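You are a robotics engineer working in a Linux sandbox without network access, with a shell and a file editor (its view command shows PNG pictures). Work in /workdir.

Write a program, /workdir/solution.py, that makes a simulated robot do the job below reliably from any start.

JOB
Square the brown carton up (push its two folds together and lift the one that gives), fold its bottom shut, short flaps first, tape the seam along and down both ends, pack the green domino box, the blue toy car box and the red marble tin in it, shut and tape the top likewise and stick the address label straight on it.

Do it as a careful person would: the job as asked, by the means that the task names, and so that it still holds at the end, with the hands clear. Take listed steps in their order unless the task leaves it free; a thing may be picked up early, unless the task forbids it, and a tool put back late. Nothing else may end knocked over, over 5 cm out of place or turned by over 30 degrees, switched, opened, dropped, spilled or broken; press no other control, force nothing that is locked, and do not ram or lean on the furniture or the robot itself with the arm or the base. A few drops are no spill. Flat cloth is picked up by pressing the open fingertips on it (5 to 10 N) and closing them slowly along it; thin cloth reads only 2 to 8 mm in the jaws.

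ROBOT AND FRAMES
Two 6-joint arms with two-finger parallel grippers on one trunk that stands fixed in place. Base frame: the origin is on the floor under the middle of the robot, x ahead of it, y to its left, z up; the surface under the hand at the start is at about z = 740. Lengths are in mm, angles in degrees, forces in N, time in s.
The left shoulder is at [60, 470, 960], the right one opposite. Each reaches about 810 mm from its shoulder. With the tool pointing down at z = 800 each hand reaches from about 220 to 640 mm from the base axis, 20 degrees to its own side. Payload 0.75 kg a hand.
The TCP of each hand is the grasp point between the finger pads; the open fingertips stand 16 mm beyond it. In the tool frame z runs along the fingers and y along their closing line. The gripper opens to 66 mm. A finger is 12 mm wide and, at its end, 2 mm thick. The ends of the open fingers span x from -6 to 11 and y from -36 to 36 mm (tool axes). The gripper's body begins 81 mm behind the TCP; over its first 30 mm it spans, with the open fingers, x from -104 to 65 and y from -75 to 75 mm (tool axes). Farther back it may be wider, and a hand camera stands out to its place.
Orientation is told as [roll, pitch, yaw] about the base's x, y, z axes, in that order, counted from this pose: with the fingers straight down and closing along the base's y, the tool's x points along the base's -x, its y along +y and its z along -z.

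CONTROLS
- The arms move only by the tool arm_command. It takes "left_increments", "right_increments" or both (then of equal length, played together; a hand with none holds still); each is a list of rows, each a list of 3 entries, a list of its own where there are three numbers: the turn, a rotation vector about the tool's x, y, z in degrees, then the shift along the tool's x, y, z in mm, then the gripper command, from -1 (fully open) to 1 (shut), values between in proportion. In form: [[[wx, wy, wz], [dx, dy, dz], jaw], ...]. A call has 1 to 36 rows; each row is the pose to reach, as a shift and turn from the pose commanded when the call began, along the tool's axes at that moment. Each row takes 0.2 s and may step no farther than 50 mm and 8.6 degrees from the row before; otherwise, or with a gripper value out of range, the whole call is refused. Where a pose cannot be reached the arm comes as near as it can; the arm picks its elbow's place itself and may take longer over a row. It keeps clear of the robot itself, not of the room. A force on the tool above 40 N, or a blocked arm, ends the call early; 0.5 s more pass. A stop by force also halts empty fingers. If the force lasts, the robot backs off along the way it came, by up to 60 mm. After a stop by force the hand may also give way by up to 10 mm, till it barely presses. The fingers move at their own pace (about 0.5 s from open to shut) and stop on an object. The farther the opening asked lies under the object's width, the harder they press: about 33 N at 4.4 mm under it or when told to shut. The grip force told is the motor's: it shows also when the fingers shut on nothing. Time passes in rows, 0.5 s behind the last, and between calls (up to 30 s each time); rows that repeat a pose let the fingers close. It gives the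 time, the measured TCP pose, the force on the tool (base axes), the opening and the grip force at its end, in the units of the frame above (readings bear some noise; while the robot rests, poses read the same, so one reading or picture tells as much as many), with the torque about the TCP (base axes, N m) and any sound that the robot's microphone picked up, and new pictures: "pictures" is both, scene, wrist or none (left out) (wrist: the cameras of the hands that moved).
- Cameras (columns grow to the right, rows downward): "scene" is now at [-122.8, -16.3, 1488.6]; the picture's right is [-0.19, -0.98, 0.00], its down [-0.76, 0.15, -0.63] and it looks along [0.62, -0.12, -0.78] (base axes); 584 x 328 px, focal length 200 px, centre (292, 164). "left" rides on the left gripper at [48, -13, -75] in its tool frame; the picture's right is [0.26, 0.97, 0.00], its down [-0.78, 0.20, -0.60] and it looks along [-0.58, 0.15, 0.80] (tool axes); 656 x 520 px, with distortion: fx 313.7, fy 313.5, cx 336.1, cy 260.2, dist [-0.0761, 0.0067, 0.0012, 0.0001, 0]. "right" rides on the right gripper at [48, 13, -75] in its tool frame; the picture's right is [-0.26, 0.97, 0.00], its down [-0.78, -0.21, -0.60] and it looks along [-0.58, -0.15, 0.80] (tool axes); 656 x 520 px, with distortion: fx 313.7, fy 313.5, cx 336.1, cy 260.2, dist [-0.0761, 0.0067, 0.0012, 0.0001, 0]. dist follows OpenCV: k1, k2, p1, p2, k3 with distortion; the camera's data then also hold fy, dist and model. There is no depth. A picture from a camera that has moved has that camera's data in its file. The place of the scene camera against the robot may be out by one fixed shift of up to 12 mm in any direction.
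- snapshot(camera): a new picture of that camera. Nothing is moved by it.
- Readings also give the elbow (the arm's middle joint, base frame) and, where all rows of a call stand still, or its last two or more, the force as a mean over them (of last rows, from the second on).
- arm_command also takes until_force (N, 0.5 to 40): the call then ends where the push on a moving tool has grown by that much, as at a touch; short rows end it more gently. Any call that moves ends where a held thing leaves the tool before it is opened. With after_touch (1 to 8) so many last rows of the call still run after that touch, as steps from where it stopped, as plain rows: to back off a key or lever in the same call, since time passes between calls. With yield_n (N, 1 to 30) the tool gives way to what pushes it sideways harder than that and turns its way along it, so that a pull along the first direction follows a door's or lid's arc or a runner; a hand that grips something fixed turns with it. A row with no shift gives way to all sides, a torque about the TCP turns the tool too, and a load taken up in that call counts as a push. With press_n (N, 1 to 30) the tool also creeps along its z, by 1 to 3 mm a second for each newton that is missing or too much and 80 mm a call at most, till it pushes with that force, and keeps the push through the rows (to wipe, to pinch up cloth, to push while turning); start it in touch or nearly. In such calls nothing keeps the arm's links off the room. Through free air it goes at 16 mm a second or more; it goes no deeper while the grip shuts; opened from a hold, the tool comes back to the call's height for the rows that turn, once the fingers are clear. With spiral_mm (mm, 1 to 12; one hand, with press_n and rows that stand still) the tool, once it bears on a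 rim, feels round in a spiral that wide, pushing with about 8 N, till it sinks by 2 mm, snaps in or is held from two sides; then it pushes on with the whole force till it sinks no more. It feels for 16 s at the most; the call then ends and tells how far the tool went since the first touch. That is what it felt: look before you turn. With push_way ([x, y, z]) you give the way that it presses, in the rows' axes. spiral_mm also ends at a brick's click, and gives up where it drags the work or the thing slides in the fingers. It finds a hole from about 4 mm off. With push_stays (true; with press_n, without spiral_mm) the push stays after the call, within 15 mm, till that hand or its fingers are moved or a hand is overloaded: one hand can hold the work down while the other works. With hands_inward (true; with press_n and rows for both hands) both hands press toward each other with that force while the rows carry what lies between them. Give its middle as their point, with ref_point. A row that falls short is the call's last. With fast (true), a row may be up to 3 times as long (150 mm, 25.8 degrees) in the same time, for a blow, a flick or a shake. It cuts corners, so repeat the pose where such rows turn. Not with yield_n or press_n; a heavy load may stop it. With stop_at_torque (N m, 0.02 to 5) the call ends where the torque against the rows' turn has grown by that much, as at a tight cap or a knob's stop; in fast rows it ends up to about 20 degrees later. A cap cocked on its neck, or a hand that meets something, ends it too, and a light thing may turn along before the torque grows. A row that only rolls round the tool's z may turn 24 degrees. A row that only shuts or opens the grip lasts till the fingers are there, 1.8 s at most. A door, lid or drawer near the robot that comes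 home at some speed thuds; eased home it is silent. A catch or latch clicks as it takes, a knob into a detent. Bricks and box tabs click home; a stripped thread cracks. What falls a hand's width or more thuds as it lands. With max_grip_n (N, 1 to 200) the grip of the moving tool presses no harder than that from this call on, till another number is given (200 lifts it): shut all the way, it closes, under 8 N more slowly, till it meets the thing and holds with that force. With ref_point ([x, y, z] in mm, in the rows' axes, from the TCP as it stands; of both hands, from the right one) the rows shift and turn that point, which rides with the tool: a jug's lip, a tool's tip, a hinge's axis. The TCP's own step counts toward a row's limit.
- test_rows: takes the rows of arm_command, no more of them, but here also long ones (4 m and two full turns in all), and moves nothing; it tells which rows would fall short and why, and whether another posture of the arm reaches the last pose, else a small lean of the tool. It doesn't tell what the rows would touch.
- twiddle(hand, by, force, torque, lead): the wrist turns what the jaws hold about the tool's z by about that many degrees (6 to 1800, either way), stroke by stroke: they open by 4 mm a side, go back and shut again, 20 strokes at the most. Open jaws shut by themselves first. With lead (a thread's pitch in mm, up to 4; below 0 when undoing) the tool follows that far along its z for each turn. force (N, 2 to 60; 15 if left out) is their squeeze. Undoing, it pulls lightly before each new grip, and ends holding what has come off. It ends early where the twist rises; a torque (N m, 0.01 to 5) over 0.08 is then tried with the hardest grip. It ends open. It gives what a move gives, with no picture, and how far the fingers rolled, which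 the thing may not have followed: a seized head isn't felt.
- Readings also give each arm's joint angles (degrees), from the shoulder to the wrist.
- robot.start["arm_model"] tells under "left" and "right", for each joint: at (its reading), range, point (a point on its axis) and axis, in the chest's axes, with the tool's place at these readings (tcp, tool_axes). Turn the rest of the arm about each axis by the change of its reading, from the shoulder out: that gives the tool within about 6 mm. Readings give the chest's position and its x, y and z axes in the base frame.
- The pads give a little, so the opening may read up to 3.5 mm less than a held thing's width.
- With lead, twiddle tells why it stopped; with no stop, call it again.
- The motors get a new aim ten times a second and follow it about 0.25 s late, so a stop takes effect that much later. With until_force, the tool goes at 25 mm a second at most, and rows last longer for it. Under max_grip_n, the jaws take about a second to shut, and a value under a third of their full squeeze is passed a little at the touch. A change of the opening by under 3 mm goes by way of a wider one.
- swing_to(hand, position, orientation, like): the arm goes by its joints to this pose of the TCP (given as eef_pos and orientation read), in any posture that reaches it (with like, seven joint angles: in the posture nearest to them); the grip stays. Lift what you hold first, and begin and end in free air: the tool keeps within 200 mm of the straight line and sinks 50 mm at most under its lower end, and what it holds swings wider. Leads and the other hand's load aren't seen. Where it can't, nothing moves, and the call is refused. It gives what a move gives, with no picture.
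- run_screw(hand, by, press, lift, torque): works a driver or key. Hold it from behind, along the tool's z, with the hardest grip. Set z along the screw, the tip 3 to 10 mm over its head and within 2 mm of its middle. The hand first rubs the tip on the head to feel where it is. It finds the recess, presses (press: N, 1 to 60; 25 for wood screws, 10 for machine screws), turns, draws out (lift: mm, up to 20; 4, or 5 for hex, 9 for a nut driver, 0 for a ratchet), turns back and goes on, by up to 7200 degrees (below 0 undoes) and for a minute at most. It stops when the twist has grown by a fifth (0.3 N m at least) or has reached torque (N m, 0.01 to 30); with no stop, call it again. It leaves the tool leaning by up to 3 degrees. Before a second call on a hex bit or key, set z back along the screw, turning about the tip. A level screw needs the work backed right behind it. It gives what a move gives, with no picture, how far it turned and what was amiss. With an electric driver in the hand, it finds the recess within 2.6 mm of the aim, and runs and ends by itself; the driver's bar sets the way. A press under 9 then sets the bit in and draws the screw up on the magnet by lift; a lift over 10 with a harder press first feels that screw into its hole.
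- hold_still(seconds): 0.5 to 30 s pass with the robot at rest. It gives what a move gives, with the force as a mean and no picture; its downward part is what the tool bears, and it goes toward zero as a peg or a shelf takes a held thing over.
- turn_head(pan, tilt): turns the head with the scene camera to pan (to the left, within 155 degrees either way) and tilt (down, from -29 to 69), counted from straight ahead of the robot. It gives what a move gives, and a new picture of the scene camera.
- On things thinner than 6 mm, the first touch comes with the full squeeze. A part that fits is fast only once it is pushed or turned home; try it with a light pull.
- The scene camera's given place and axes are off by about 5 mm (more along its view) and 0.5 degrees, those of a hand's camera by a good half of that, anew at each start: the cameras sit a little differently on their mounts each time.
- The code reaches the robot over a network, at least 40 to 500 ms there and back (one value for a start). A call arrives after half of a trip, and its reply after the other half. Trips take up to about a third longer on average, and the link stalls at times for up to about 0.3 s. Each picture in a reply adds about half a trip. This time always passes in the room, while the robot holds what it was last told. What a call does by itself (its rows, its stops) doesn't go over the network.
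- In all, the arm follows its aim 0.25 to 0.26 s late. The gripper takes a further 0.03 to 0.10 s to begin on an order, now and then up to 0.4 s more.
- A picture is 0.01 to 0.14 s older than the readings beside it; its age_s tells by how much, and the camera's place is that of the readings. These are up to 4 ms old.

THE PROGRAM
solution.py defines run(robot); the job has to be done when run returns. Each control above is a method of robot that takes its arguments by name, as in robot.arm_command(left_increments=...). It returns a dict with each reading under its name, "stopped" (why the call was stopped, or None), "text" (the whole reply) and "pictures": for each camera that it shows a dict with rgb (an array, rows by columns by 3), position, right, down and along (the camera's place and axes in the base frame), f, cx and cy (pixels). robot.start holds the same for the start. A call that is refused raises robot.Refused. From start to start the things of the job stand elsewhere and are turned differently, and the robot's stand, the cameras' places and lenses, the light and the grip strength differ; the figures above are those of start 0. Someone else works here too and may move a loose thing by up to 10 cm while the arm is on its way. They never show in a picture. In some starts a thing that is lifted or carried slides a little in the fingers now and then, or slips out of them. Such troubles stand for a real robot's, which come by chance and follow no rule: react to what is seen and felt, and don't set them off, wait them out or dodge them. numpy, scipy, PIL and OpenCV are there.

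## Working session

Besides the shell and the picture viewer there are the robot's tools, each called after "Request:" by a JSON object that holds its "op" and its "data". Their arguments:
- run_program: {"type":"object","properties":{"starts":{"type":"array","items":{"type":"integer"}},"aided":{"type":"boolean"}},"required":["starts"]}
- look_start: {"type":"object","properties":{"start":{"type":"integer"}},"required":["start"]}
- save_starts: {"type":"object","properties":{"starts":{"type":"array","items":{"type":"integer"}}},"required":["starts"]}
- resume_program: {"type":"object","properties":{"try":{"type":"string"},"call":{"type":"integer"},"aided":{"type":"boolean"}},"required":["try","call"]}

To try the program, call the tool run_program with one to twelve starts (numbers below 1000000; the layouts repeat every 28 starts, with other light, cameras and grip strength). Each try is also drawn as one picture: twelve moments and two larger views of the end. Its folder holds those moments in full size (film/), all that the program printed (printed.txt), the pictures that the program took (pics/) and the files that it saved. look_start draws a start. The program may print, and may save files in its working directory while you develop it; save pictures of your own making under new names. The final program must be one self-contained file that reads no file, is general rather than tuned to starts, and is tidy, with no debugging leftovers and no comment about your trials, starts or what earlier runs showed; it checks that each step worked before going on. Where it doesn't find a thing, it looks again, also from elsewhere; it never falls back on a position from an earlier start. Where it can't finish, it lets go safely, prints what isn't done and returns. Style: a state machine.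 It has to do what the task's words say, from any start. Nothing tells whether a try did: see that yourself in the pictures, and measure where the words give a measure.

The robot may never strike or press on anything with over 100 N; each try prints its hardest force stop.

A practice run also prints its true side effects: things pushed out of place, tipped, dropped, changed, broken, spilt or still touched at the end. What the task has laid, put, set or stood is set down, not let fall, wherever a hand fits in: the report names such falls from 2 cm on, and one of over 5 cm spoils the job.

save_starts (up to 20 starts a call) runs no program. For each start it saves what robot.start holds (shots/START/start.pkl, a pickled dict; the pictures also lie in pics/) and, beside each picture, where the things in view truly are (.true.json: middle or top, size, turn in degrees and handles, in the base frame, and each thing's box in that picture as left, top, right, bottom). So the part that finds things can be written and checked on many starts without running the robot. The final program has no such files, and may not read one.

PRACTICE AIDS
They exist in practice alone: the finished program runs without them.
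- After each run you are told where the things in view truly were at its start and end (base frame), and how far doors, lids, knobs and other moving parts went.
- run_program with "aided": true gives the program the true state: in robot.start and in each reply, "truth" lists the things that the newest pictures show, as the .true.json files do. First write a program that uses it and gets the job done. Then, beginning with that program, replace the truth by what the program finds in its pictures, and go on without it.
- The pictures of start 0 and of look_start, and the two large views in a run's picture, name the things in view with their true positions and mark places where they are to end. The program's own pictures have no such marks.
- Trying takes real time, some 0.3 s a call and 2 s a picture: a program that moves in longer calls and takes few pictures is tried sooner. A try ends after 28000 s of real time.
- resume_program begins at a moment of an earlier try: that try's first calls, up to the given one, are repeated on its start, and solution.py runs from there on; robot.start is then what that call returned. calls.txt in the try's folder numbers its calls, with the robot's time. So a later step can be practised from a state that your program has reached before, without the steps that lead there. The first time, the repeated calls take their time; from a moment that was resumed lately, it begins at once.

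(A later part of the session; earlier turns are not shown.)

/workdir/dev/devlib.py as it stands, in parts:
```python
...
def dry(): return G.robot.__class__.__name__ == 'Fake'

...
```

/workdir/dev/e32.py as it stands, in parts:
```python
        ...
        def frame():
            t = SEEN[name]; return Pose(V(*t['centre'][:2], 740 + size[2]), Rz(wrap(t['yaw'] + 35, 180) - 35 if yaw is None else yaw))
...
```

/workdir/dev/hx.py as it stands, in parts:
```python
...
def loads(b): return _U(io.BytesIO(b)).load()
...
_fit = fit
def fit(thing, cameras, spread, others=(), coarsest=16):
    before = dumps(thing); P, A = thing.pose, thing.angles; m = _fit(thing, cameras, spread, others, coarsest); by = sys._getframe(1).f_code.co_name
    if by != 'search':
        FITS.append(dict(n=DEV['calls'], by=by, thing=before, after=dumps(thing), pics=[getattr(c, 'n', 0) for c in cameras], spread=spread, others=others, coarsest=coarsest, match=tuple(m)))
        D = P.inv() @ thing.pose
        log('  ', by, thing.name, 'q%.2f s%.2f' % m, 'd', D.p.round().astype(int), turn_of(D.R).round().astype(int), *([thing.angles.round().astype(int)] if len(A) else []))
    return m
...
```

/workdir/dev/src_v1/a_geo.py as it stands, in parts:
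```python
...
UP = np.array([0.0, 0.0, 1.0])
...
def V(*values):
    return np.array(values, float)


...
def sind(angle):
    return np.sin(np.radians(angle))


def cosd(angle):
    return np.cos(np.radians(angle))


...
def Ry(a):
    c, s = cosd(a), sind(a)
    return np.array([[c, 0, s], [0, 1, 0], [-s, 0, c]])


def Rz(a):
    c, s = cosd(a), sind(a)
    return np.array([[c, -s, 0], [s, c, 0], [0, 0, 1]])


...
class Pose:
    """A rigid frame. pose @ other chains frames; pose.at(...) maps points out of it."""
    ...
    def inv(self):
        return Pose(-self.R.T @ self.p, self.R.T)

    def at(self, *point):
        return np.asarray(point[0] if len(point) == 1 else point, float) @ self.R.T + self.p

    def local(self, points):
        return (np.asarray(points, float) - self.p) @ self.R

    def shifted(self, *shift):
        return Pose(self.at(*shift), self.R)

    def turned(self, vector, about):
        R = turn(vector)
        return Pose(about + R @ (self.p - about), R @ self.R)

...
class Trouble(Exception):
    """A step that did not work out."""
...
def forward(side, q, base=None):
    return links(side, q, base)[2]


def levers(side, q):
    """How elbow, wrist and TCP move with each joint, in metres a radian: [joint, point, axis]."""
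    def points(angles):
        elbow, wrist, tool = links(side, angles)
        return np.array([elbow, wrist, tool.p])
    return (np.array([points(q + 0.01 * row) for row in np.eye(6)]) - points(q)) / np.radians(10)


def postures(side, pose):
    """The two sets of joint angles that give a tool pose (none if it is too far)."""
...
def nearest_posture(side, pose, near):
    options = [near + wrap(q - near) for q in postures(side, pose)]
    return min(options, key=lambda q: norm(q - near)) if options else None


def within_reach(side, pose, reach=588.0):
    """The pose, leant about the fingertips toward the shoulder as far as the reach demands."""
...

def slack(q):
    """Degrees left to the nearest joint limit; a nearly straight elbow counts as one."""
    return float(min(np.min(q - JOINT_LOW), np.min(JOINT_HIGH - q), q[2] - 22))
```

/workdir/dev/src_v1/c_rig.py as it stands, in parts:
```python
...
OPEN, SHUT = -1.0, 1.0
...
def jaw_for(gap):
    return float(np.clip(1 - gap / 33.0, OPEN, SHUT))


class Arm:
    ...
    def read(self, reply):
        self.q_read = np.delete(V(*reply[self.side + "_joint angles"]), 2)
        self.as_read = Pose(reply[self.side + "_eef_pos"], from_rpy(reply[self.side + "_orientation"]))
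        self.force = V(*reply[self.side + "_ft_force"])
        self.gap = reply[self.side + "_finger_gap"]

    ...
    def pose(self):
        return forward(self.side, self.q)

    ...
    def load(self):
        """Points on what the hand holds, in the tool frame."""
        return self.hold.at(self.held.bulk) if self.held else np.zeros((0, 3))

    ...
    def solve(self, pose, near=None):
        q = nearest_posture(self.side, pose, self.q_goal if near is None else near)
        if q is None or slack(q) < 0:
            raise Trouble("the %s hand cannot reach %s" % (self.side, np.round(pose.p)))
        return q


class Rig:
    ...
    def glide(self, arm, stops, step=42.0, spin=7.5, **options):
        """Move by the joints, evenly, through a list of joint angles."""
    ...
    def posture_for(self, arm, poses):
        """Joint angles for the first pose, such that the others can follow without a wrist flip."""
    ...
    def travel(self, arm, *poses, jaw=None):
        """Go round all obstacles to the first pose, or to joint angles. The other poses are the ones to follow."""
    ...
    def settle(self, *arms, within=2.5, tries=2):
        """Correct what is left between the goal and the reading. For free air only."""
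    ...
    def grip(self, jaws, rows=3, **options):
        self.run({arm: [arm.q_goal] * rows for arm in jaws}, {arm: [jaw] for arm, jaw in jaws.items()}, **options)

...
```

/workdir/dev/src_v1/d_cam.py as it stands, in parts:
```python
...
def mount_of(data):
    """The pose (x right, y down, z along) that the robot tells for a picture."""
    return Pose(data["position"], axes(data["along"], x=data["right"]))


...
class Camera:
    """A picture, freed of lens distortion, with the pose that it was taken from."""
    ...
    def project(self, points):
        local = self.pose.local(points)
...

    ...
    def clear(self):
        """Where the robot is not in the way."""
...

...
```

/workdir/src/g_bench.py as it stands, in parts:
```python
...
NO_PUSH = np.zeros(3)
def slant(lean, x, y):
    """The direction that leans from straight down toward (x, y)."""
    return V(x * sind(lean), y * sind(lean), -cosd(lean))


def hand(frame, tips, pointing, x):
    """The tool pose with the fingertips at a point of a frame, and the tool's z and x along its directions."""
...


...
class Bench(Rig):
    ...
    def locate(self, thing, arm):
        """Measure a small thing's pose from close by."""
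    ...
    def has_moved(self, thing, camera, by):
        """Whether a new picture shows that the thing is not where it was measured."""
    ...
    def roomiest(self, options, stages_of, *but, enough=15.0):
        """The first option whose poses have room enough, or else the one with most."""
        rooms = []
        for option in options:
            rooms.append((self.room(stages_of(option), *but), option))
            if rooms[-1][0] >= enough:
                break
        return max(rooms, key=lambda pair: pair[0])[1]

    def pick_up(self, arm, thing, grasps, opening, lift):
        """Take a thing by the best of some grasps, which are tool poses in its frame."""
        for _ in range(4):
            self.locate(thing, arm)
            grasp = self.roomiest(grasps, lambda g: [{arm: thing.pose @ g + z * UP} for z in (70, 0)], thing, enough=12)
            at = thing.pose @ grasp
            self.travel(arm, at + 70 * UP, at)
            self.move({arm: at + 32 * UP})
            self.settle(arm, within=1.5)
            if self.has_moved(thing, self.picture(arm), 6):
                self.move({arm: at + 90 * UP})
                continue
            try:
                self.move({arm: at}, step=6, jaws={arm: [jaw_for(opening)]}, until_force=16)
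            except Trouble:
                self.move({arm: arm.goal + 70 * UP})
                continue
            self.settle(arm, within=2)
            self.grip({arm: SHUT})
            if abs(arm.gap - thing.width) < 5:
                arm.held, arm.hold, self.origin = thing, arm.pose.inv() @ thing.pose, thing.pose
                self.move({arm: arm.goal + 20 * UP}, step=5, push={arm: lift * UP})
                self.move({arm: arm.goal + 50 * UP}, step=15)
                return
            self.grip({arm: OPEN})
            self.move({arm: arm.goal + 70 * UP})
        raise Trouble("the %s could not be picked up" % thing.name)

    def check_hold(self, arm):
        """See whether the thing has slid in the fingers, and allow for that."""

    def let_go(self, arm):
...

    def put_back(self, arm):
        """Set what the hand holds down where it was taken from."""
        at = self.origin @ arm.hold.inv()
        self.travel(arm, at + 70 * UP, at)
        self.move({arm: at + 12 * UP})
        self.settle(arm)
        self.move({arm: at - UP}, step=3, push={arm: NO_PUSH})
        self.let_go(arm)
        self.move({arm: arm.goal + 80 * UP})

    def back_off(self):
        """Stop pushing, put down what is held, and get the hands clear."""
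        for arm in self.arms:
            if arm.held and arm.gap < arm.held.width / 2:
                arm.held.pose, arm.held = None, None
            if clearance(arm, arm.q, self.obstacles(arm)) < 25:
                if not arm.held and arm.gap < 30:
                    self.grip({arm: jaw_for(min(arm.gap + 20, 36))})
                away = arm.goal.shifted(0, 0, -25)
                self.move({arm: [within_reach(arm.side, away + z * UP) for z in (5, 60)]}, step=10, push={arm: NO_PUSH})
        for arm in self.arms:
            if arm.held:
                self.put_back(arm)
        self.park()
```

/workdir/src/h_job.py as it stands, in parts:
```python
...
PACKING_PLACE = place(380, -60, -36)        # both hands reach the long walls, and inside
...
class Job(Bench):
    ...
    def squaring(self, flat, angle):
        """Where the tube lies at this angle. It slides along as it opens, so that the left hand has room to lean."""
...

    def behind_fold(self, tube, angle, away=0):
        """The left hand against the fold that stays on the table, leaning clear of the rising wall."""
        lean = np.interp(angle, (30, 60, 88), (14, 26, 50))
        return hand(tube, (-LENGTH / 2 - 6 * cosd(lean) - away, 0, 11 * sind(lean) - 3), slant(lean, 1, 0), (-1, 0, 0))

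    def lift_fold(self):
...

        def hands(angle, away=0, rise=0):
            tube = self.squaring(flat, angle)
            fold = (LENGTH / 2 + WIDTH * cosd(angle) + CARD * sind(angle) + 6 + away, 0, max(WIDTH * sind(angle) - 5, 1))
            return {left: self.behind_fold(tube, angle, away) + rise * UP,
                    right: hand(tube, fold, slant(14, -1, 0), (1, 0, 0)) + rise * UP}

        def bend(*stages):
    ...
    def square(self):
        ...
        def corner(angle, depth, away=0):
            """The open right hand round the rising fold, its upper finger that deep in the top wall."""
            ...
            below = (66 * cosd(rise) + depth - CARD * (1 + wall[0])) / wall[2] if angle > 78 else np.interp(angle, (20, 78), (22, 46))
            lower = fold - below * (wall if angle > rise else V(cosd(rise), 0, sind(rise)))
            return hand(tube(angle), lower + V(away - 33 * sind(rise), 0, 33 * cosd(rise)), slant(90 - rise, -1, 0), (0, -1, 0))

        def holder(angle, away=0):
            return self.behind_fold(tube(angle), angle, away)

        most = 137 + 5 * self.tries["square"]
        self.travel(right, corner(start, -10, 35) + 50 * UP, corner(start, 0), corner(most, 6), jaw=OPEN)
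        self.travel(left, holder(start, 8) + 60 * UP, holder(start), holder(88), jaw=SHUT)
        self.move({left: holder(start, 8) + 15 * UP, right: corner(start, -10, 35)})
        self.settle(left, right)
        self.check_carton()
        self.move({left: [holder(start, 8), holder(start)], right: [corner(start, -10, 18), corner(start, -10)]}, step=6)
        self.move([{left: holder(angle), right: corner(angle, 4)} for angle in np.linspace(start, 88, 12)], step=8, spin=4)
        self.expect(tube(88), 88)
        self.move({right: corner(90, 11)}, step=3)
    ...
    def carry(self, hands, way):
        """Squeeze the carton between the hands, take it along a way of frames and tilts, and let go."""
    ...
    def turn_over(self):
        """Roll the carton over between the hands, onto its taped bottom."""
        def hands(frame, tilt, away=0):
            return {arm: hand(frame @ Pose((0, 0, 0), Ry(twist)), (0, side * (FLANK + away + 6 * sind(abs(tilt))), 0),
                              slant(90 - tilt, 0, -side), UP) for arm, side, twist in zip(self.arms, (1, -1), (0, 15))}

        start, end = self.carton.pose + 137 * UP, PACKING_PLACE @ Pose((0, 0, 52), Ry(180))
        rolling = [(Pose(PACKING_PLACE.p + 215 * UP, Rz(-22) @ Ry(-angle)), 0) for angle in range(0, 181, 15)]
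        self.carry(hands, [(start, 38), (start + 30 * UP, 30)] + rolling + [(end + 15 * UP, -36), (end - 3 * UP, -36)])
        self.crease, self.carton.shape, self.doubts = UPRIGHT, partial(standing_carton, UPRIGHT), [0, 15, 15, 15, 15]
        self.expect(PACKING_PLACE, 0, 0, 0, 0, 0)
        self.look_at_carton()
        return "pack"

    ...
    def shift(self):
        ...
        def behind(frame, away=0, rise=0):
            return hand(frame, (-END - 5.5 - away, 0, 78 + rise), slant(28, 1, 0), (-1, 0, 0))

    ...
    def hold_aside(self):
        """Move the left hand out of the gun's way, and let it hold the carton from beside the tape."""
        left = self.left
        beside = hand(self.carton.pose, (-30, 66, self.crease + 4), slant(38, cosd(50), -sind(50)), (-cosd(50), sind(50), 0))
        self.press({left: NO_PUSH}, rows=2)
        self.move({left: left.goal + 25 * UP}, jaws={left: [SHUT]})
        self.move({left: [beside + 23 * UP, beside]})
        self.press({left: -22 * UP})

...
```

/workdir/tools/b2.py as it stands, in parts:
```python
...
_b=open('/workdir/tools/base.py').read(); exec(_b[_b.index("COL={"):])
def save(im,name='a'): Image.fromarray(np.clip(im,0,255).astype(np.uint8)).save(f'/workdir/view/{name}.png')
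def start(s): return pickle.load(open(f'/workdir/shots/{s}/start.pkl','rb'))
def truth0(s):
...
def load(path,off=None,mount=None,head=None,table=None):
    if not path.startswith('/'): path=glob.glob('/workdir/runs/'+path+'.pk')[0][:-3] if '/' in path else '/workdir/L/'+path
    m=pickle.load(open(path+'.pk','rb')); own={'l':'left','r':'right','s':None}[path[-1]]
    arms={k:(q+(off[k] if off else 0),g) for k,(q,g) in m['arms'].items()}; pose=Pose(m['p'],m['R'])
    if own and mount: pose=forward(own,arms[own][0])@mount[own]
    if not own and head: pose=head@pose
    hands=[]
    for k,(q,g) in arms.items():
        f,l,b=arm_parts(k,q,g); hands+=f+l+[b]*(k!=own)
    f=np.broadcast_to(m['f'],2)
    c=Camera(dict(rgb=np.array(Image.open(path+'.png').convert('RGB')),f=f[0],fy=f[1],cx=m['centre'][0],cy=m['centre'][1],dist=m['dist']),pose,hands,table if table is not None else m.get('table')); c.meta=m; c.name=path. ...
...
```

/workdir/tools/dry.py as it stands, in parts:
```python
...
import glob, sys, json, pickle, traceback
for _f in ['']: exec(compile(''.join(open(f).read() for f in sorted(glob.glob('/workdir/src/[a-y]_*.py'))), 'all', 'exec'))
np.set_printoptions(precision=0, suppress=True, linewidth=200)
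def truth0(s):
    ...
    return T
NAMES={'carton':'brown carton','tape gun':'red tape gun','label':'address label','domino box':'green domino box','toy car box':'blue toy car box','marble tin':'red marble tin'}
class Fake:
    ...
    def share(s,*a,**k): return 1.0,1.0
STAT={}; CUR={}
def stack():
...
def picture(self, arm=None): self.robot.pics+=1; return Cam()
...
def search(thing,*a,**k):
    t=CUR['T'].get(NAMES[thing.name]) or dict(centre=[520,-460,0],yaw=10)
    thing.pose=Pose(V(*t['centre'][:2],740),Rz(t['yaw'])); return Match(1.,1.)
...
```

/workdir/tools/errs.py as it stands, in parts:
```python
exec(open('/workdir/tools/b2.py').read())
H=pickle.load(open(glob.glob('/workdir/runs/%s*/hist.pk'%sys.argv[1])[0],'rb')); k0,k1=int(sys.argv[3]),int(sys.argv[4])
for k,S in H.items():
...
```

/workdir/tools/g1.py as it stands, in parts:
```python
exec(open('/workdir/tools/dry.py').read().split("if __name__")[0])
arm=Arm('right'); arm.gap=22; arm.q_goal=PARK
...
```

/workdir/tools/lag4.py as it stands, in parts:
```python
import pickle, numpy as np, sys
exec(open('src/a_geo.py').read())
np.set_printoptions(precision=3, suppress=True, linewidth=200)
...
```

```bash
cd /workdir; python3 - <<'EOF'
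def sub(f,a,b,n=1):
    p='/workdir/src/'+f; s=open(p).read(); assert s.count(a)>=1,(f,a); open(p,'w').write(s.replace(a,b))
sub('a_geo.py','''def slack(q):''','''def raised(side, q, rise):
    """Joint angles that put the TCP higher without use of the wrist, which may be near its dead point."""
    target, q = forward(side, q).p + rise * UP, np.array(q)
    for _ in range(3):
        q[:3] += np.degrees(np.linalg.solve(levers(side, q)[:3, 2].T, (target - forward(side, q).p) / 1000))
    return q


def slack(q):''')
p='/workdir/src/g_bench.py'; s=open(p).read()
a=s.index("    def pick_up("); b=s.index("    def check_hold(")
s=s[:a]+'''    def pick_up(self, arm, thing, grasps, opening, weight):
        """Take a thing by the best of some grasps, which are tool poses in its frame.

        Where room is short the hand comes askew, and the closing fingers turn the thing.
        """
        def tool(grasp, skew):
            return thing.pose @ grasp.turned(skew * UP, grasp.p)

        for _ in range(4):
            self.locate(thing, arm)
            grasp, skew = self.roomiest([(grasp, skew) for skew in (0, 6, -6, 12, -12) for grasp in grasps],
                                        lambda option: [{arm: tool(*option)}], thing, enough=12)
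            q = self.posture_for(arm, [tool(grasp, skew)])
            self.travel(arm, raised(arm.side, q, 70))
            self.glide(arm, [raised(arm.side, q, thing.points[:, 2].max() + 16 - grasp.at(0, 0, 16)[2])], step=15)
            self.settle(arm, within=1.5)
            if not self.has_moved(thing, self.picture(arm), 6):
                self.glide(arm, [q], step=6, jaws={arm: [jaw_for(opening)]})
                self.settle(arm, within=2)
                self.grip({arm: SHUT})
                if abs(arm.gap - thing.width) < 5:
                    break
                self.grip({arm: jaw_for(opening)})
            self.rise(arm, 70)
        else:
            raise Trouble("the %s could not be picked up" % thing.name)
        off = tool(grasp, skew).local(arm.pose.p) * V(1, 0, 1)
        arm.held, arm.hold, self.taken_at = thing, grasp.shifted(*off).inv(), arm.q
        self.rise(arm, 20, step=5, push={arm: weight * UP})
        self.rise(arm, 50)

    def rise(self, arm, by, step=15, **options):
        self.glide(arm, [raised(arm.side, arm.q_goal, by)], step=step, **options)

'''+s[b:]
a=s.index("    def put_back("); b=s.index("    def back_off(")
s=s[:a]+'''    def put_back(self, arm):
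        """Set what the hand holds down where it was taken from."""
        self.travel(arm, raised(arm.side, self.taken_at, 70))
        self.rise(arm, -56)
        self.settle(arm)
        self.rise(arm, -15, step=3, push={arm: NO_PUSH})
        self.let_go(arm)
        self.rise(arm, 80)

'''+s[b:]
open(p,'w').write(s)
sub('h_job.py','''    def behind_fold(self, tube, angle, away=0):''','''    def behind_fold(self, tube, angle, away=0, across=0):''')
sub('h_job.py','''        return hand(tube, (-LENGTH / 2 - 6 * cosd(lean) - away, 0, 11 * sind(lean) - 3), slant(lean, 1, 0), (-1, 0, 0))''',
'''        tips = (-LENGTH / 2 - 6 * cosd(lean) - away, across, 11 * sind(lean) - 3)
        return within_reach("left", hand(tube, tips, slant(lean, 1, 0), (-1, 0, 0)))''')
sub('h_job.py','''        def hands(angle, away=0, rise=0):
            tube = self.squaring(flat, angle)
            fold = (LENGTH / 2 + WIDTH * cosd(angle) + CARD * sind(angle) + 6 + away, 0, max(WIDTH * sind(angle) - 5, 1))
            return {left: self.behind_fold(tube, angle, away) + rise * UP,
                    right: hand(tube, fold, slant(14, -1, 0), (1, 0, 0)) + rise * UP}
''','''        def against_fold(arm, angle, away, across):
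            tube = self.squaring(flat, angle)
            fold = (LENGTH / 2 + WIDTH * cosd(angle) + CARD * sind(angle) + 6 + away, across, max(WIDTH * sind(angle) - 5, 1))
            return self.behind_fold(tube, angle, away, across) if arm is left else hand(tube, fold, slant(14, -1, 0), (1, 0, 0))

        spots = {arm: self.roomiest((0, 15, -15, 30, -30), lambda across: [{arm: against_fold(arm, 0, 8, across)}],
                                    self.carton, enough=0) for arm in self.arms}

        def hands(angle, away=0, rise=0):
            return {arm: against_fold(arm, angle, away, spots[arm]) + rise * UP for arm in self.arms}
''')
sub('g_bench.py','''            if rooms[-1][0] >= enough:
                break
        return max(rooms, key=lambda pair: pair[0])[1]''','''            if rooms[-1][0] >= enough:
                return option
        best = max(room for room, _ in rooms)
        return next(option for room, option in rooms if room > best - 2)''')
sub('g_bench.py',"or else the one with most.","or else the first with about the most.")
sub('h_job.py',"corner(start, -10, 35)","corner(start, -10, 30)")
sub('h_job.py','''        start, end = self.carton.pose + 137 * UP, PACKING_PLACE @ Pose((0, 0, 52), Ry(180))
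        rolling = [(Pose(PACKING_PLACE.p + 215 * UP, Rz(-22) @ Ry(-angle)), 0) for angle in range(0, 181, 15)]
        self.carry(hands, [(start, 38), (start + 30 * UP, 30)] + rolling + [(end + 15 * UP, -36), (end - 3 * UP, -36)])''',
'''        start, end = self.carton.pose + 116 * UP, PACKING_PLACE @ Pose((0, 0, 73), Ry(180))
        rolling = [(Pose(PACKING_PLACE.p + 222 * UP, Rz(-22) @ Ry(-angle)), 0) for angle in range(0, 181, 15)]
        self.carry(hands, [(start, 38), (start + 30 * UP, 30)] + rolling + [(end + 15 * UP, -42), (end - 3 * UP, -42)])''')
sub('h_job.py',"(-END - 5.5 - away, 0, 78 + rise)","(-END - 5.5 - away, 8, 85 + rise)")
sub('h_job.py',"(-30, 66, self.crease + 4), slant(38,","(-30, 69, self.crease + 4), slant(42,")
p='/workdir/tools/dry.py'; s=open(p).read()
s=s.replace("    t=CUR['T'].get(NAMES[thing.name]) or dict(centre=[520,-460,0],yaw=10)","    t=CUR['T'].get(NAMES[thing.name]) or EXTRA.get(str(CUR['s']),{}).get(thing.name) or (dict(centre=[569,-466,0],yaw=10) if thing.name=='tape gun' else dict(centre=[505,-45],yaw=-90))")
s=s.replace("STAT={}; CUR={}","STAT={}; CUR={}; EXTRA=json.load(open('/workdir/tools/extra.json'))")
open(p,'w').write(s)
import json
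json.dump({'12':{'tape gun':dict(centre=[581,-487],yaw=29)},'22':{'tape gun':dict(centre=[551,-433],yaw=2)}},open('/workdir/tools/extra.json','w'))
EOF
time python3 tools/dry.py 2 8 24 13 2>&1 | tail -70; tools/mk
```

```text
8 calls 331 rows 2929 pics 80 time 1044 cpu 21
13 calls 332 rows 2998 pics 80 time 1058 cpu 27
square: the left hand cannot reach [494.  38. 815.]
  ^ start 2
2 calls 27 rows 177 pics 8 time 76 cpu 1
24 calls 332 rows 3013 pics 80 time 1061 cpu 25
lift_fold l slack 0@2 (1) | bend((40, 9), (55, 6), (70, 4), (80, 3), (65, 3), (50, 2), (
lift_fold l label 1@8 (1) | self.move([hands(0, 8), hands(0)], step=5)
square l label 1@8 (1) | self.move({left: [holder(start, 8), holder(start)], right: [
fetch_gun r stand -7@8 (1) | self.pick_up(self.right, self.gun, [hand(ORIGIN, (-28, -17, 
tape r arms 19@8 19@24 19@13 (3) | roll(-50, height, 85, -3, -10)
tape r stand -7@8 (1) | self.put_back(right)
turn_over r stand 3@8 3@13 3@24 (3) | self.carry(hands, [(start, 38), (start + 30 * UP, 30)] + rol
turn_over l label 8@8 10@24 (2) | self.carry(hands, [(start, 38), (start + 30 * UP, 30)] + rol
pack^1 r stand 6@8 9@24 (2) | self.pick_up(arm, thing, grasps, 66, 1.5)
shift^ l stand 9@8 9@13 9@24 (3) | self.approach([{self.left: behind(start, 15)}, {self.left: b
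fetch_gun^ r stand 6@8 (1) | self.pick_up(self.right, self.gun, [hand(ORIGIN, (-28, -17, 
tape^ r arms 19@8 19@13 19@24 (3) | roll(-50, height, 85, -3, -10)
tape^ r stand 6@8 (1) | self.put_back(right)
lift_fold r tape gun -18@24 (1) | self.move([hands(0, 8), hands(0)], step=5)
square r tape gun 0@24 (1) | self.move({left: holder(start, 8) + 15 * UP, right: corner(s
square l slack 1@24 (1) | self.move([{left: holder(angle), right: corner(angle, 4)} fo
pack^2 l stand -22@24 (1) | self.pick_up(arm, thing, grasps, 66, 1.5)
lift_fold r marble tin -11@13 (1) | self.move([hands(0, 8), hands(0)], step=5)
lift_fold l domino box 9@13 (1) | self.move([hands(0, 8), hands(0)], step=5)
square r marble tin -2@13 (1) | self.move({left: holder(start, 8) + 15 * UP, right: corner(s
built 22:18:00
real	0m48.746s
user	1m14.428s
sys	0m0.249s
```

```bash
cd /workdir; python3 - <<'EOF'
from PIL import Image
ims=[Image.open(f'/workdir/shots/{s}/pics/000_scene.png').convert('RGB').resize((876,492),Image.BICUBIC) for s in (24,8)]
W=Image.new('RGB',(876,984)); [W.paste(i,(0,492*k)) for k,i in enumerate(ims)]; W.save('view/a.png')
EOF
cat > tools/g2.py <<'EOF'
exec(open('/workdir/tools/dry.py').read().split("if __name__")[0])
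for s in (2,11,22,24,27,7):
    T=truth0(s); job=Job(Fake(s)); t=T['brown carton']; flat=Pose(V(*t['centre'][:2],740),Rz(t['yaw'])); q=None; print(s)
    for a in (0,30,60,70,80,88):
        P=job.behind_fold(job.squaring(flat,a),a); q=postures('left',P)[0] if q is None else nearest_posture('left',P,q); print('  ',a,q,end='')
    print()
EOF
python3 tools/g2.py
```

```text
2
   0 [ 41.  65.  40.  13.  67. -63.]   30 [ 43.  65.  42.  13.  63. -62.]   60 [ 43.  67.  39.  25.  58. -67.]   70 [ 43.  68.  41.  36.  53. -74.]   80 [ 42.  70.  41.  47.  50. -82.]   88 [ 43.  72.  39.  56.  49. -88.]
11
   0 [ 39.  60.  52.  14.  62. -65.]   30 [ 41.  62.  47.  13.  64. -62.]   60 [ 41.  64.  45.  26.  58. -68.]   70 [ 40.  65.  47.  36.  54. -76.]   80 [ 40.  67.  47.  48.  51. -84.]   88 [ 40.  69.  46.  58.  50. -91.]
22
   0 [ 54.  40.  92.   6.  34. -18.]   30 [ 55.  42.  87.   5.  37. -17.]   60 [ 55.  45.  86.  14.  25. -24.]   70 [ 55.  46.  88.  31.  15. -41.]   80 [ 55.  48.  88.  79.   9. -89.]   88 [  55.   50.   87.  123.   12. -132.]
24
   0 [ 56.  59.  54.   6.  54. -25.]   30 [ 57.  63.  45.   6.  59. -24.]   60 [ 57.  66.  42.  12.  48. -27.]   70 [ 57.  65.  46.  20.  38. -34.]   80 [ 57.  67.  47.  31.  29. -44.]   88 [ 57.  69.  45.  44.  24. -56.]
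27
   0 [ 42.  66.  39.  12.  62. -54.]   30 [ 44.  65.  42.  12.  56. -53.]   60 [ 44.  68.  40.  24.  47. -59.]   70 [ 44.  69.  40.  35.  43. -66.]   80 [ 44.  71.  41.  48.  37. -76.]   88 [ 45.  73.  40.  60.  33. -85.]
7
   0 [ 44.  48.  76.  14.  47. -54.]   30 [ 46.  50.  72.  13.  49. -52.]   60 [ 46.  52.  70.  27.  42. -62.]   70 [ 45.  53.  72.  42.  37. -75.]   80 [ 45.  55.  72.  59.  34. -90.]   88 [  45.   57.   71.   73.   34. -102.]
```

View /workdir/view/a.png

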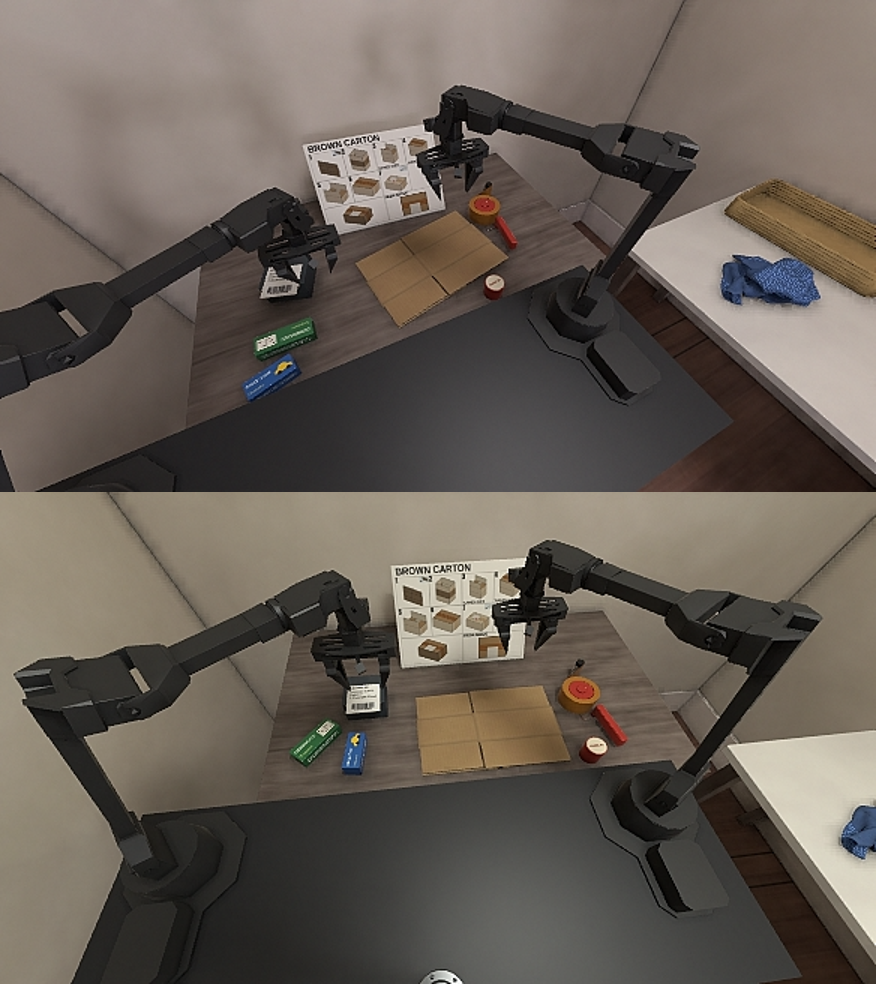

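```bash
cd /workdir; cat > tools/b3.py <<'EOF'
import warnings; warnings.simplefilter('ignore')
import glob, json, os, sys, time
exec(compile(''.join(open(f).read() for f in sorted(glob.glob('/workdir/src/[a-y]_*.py')))+open('/workdir/dev/hx.py').read().replace('\nfit = ','\n#').replace('def fit(thing','def fit_logged(thing'),'all','exec'))
from PIL import Image
def save(im,name='a'): Image.fromarray(np.clip(im,0,255).astype(np.uint8)).save(f'/workdir/view/{name}.png')
def start(s): return pickle.load(open(f'/workdir/shots/{s}/start.pkl','rb'))
def outline(im,mask,col=(0,255,255)):
    cv2.drawContours(im,cv2.findContours(mask.astype(np.uint8),cv2.RETR_LIST,cv2.CHAIN_APPROX_NONE)[0],-1,col,1); return im
def sheet(ims,cols,sc=1,name='a'):
    ims=[cv2.resize(np.asarray(i,np.uint8),None,fx=sc,fy=sc,interpolation=cv2.INTER_AREA) for i in ims]; h=max(i.shape[0] for i in ims); w=max(i.shape[1] for i in ims)
    W=np.zeros((h*((len(ims)+cols-1)//cols),w*cols,3),np.uint8)
    for k,i in enumerate(ims): W[k//cols*h:k//cols*h+i.shape[0],k%cols*w:k%cols*w+i.shape[1]]=i
    save(W,name)
def classes(c):
    C=c.colours; im=np.zeros(c.rgb.shape)+70*C['lit'][...,None]
    for k,col in (('brown',(200,160,90)),('orange',(255,110,0)),('red',(255,0,60)),('green',(0,220,0)),('blue',(0,80,255)),('yellow',(255,255,0)),('white',(255,255,255))): im+=(V(*col)-im)*C[k][...,None]
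    return (im*(.3+.7*c.clear[...,None])).astype(np.uint8)
def seg(im,cam,a,b,col=(0,255,255),S=1):
    P=np.linspace(a,b,12); P=P[cam.pose.local(P)[:,2]>20]
    if len(P)>1: cv2.polylines(im,[np.round(((cam.project(P)+.5)*S-.5)*16).astype(np.int32)],False,col,1,cv2.LINE_AA,4)
def gam(im,g=.7): return (255*(im/255.)**g).astype(np.uint8)
def rundir(r): return '/workdir/runs/'+r.replace('/','_start') if '/' in r else glob.glob('/workdir/runs/%s*'%r)[0]
class Run:
    def __init__(s,r):
        s.d=rundir(r); s.__dict__.update(pickle.load(open(s.d+'/dev.pk','rb'))); s.T={t['n']:t for t in s.trace}; s.use()
        s.files=dict(zip(sorted(s.pics),sorted(f for f in glob.glob(s.d+'/pics/*.png') if '/000_' not in f)))
    def use(s): BASE.update({k:Pose(*v) for k,v in s.base.items()})
    def cam(s,n):
        m=s.pics[n]; d=json.load(open(s.files[n][:-3]+'json')); assert m['name'] in s.files[n],(n,s.files[n]); d['rgb']=np.array(Image.open(s.files[n]).convert('RGB'))
        c=Camera(d,Pose(m['p'],m['R']),m['hands'],m['table']); c.n=n; return c
    def state(s,n): return loads(s.hist[n])
EOF
cat > tools/g3.py <<'EOF'
exec(open('/workdir/tools/b3.py').read())
ims=[]
for s in (24,8,0,25):
    d=start(s)['pictures']['scene']; c=Camera(d,mount_of(d)); im=gam(c.rgb)
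    seg(im,c,V(213,-600,833),V(213,600,833)); seg(im,c,V(180,-600,833),V(180,600,833),(255,255,0)); ims.append(im[150:600,200:950]); print(s,c.pose.p)
sheet(ims,2)
EOF
python3 tools/g3.py
```

```text
24 [-126.1  -36.9 1492.8]
8 [-128.9   -8.6 1480.2]
0 [-122.8  -16.3 1488.6]
25 [-112.3   -5.7 1502.5]
```

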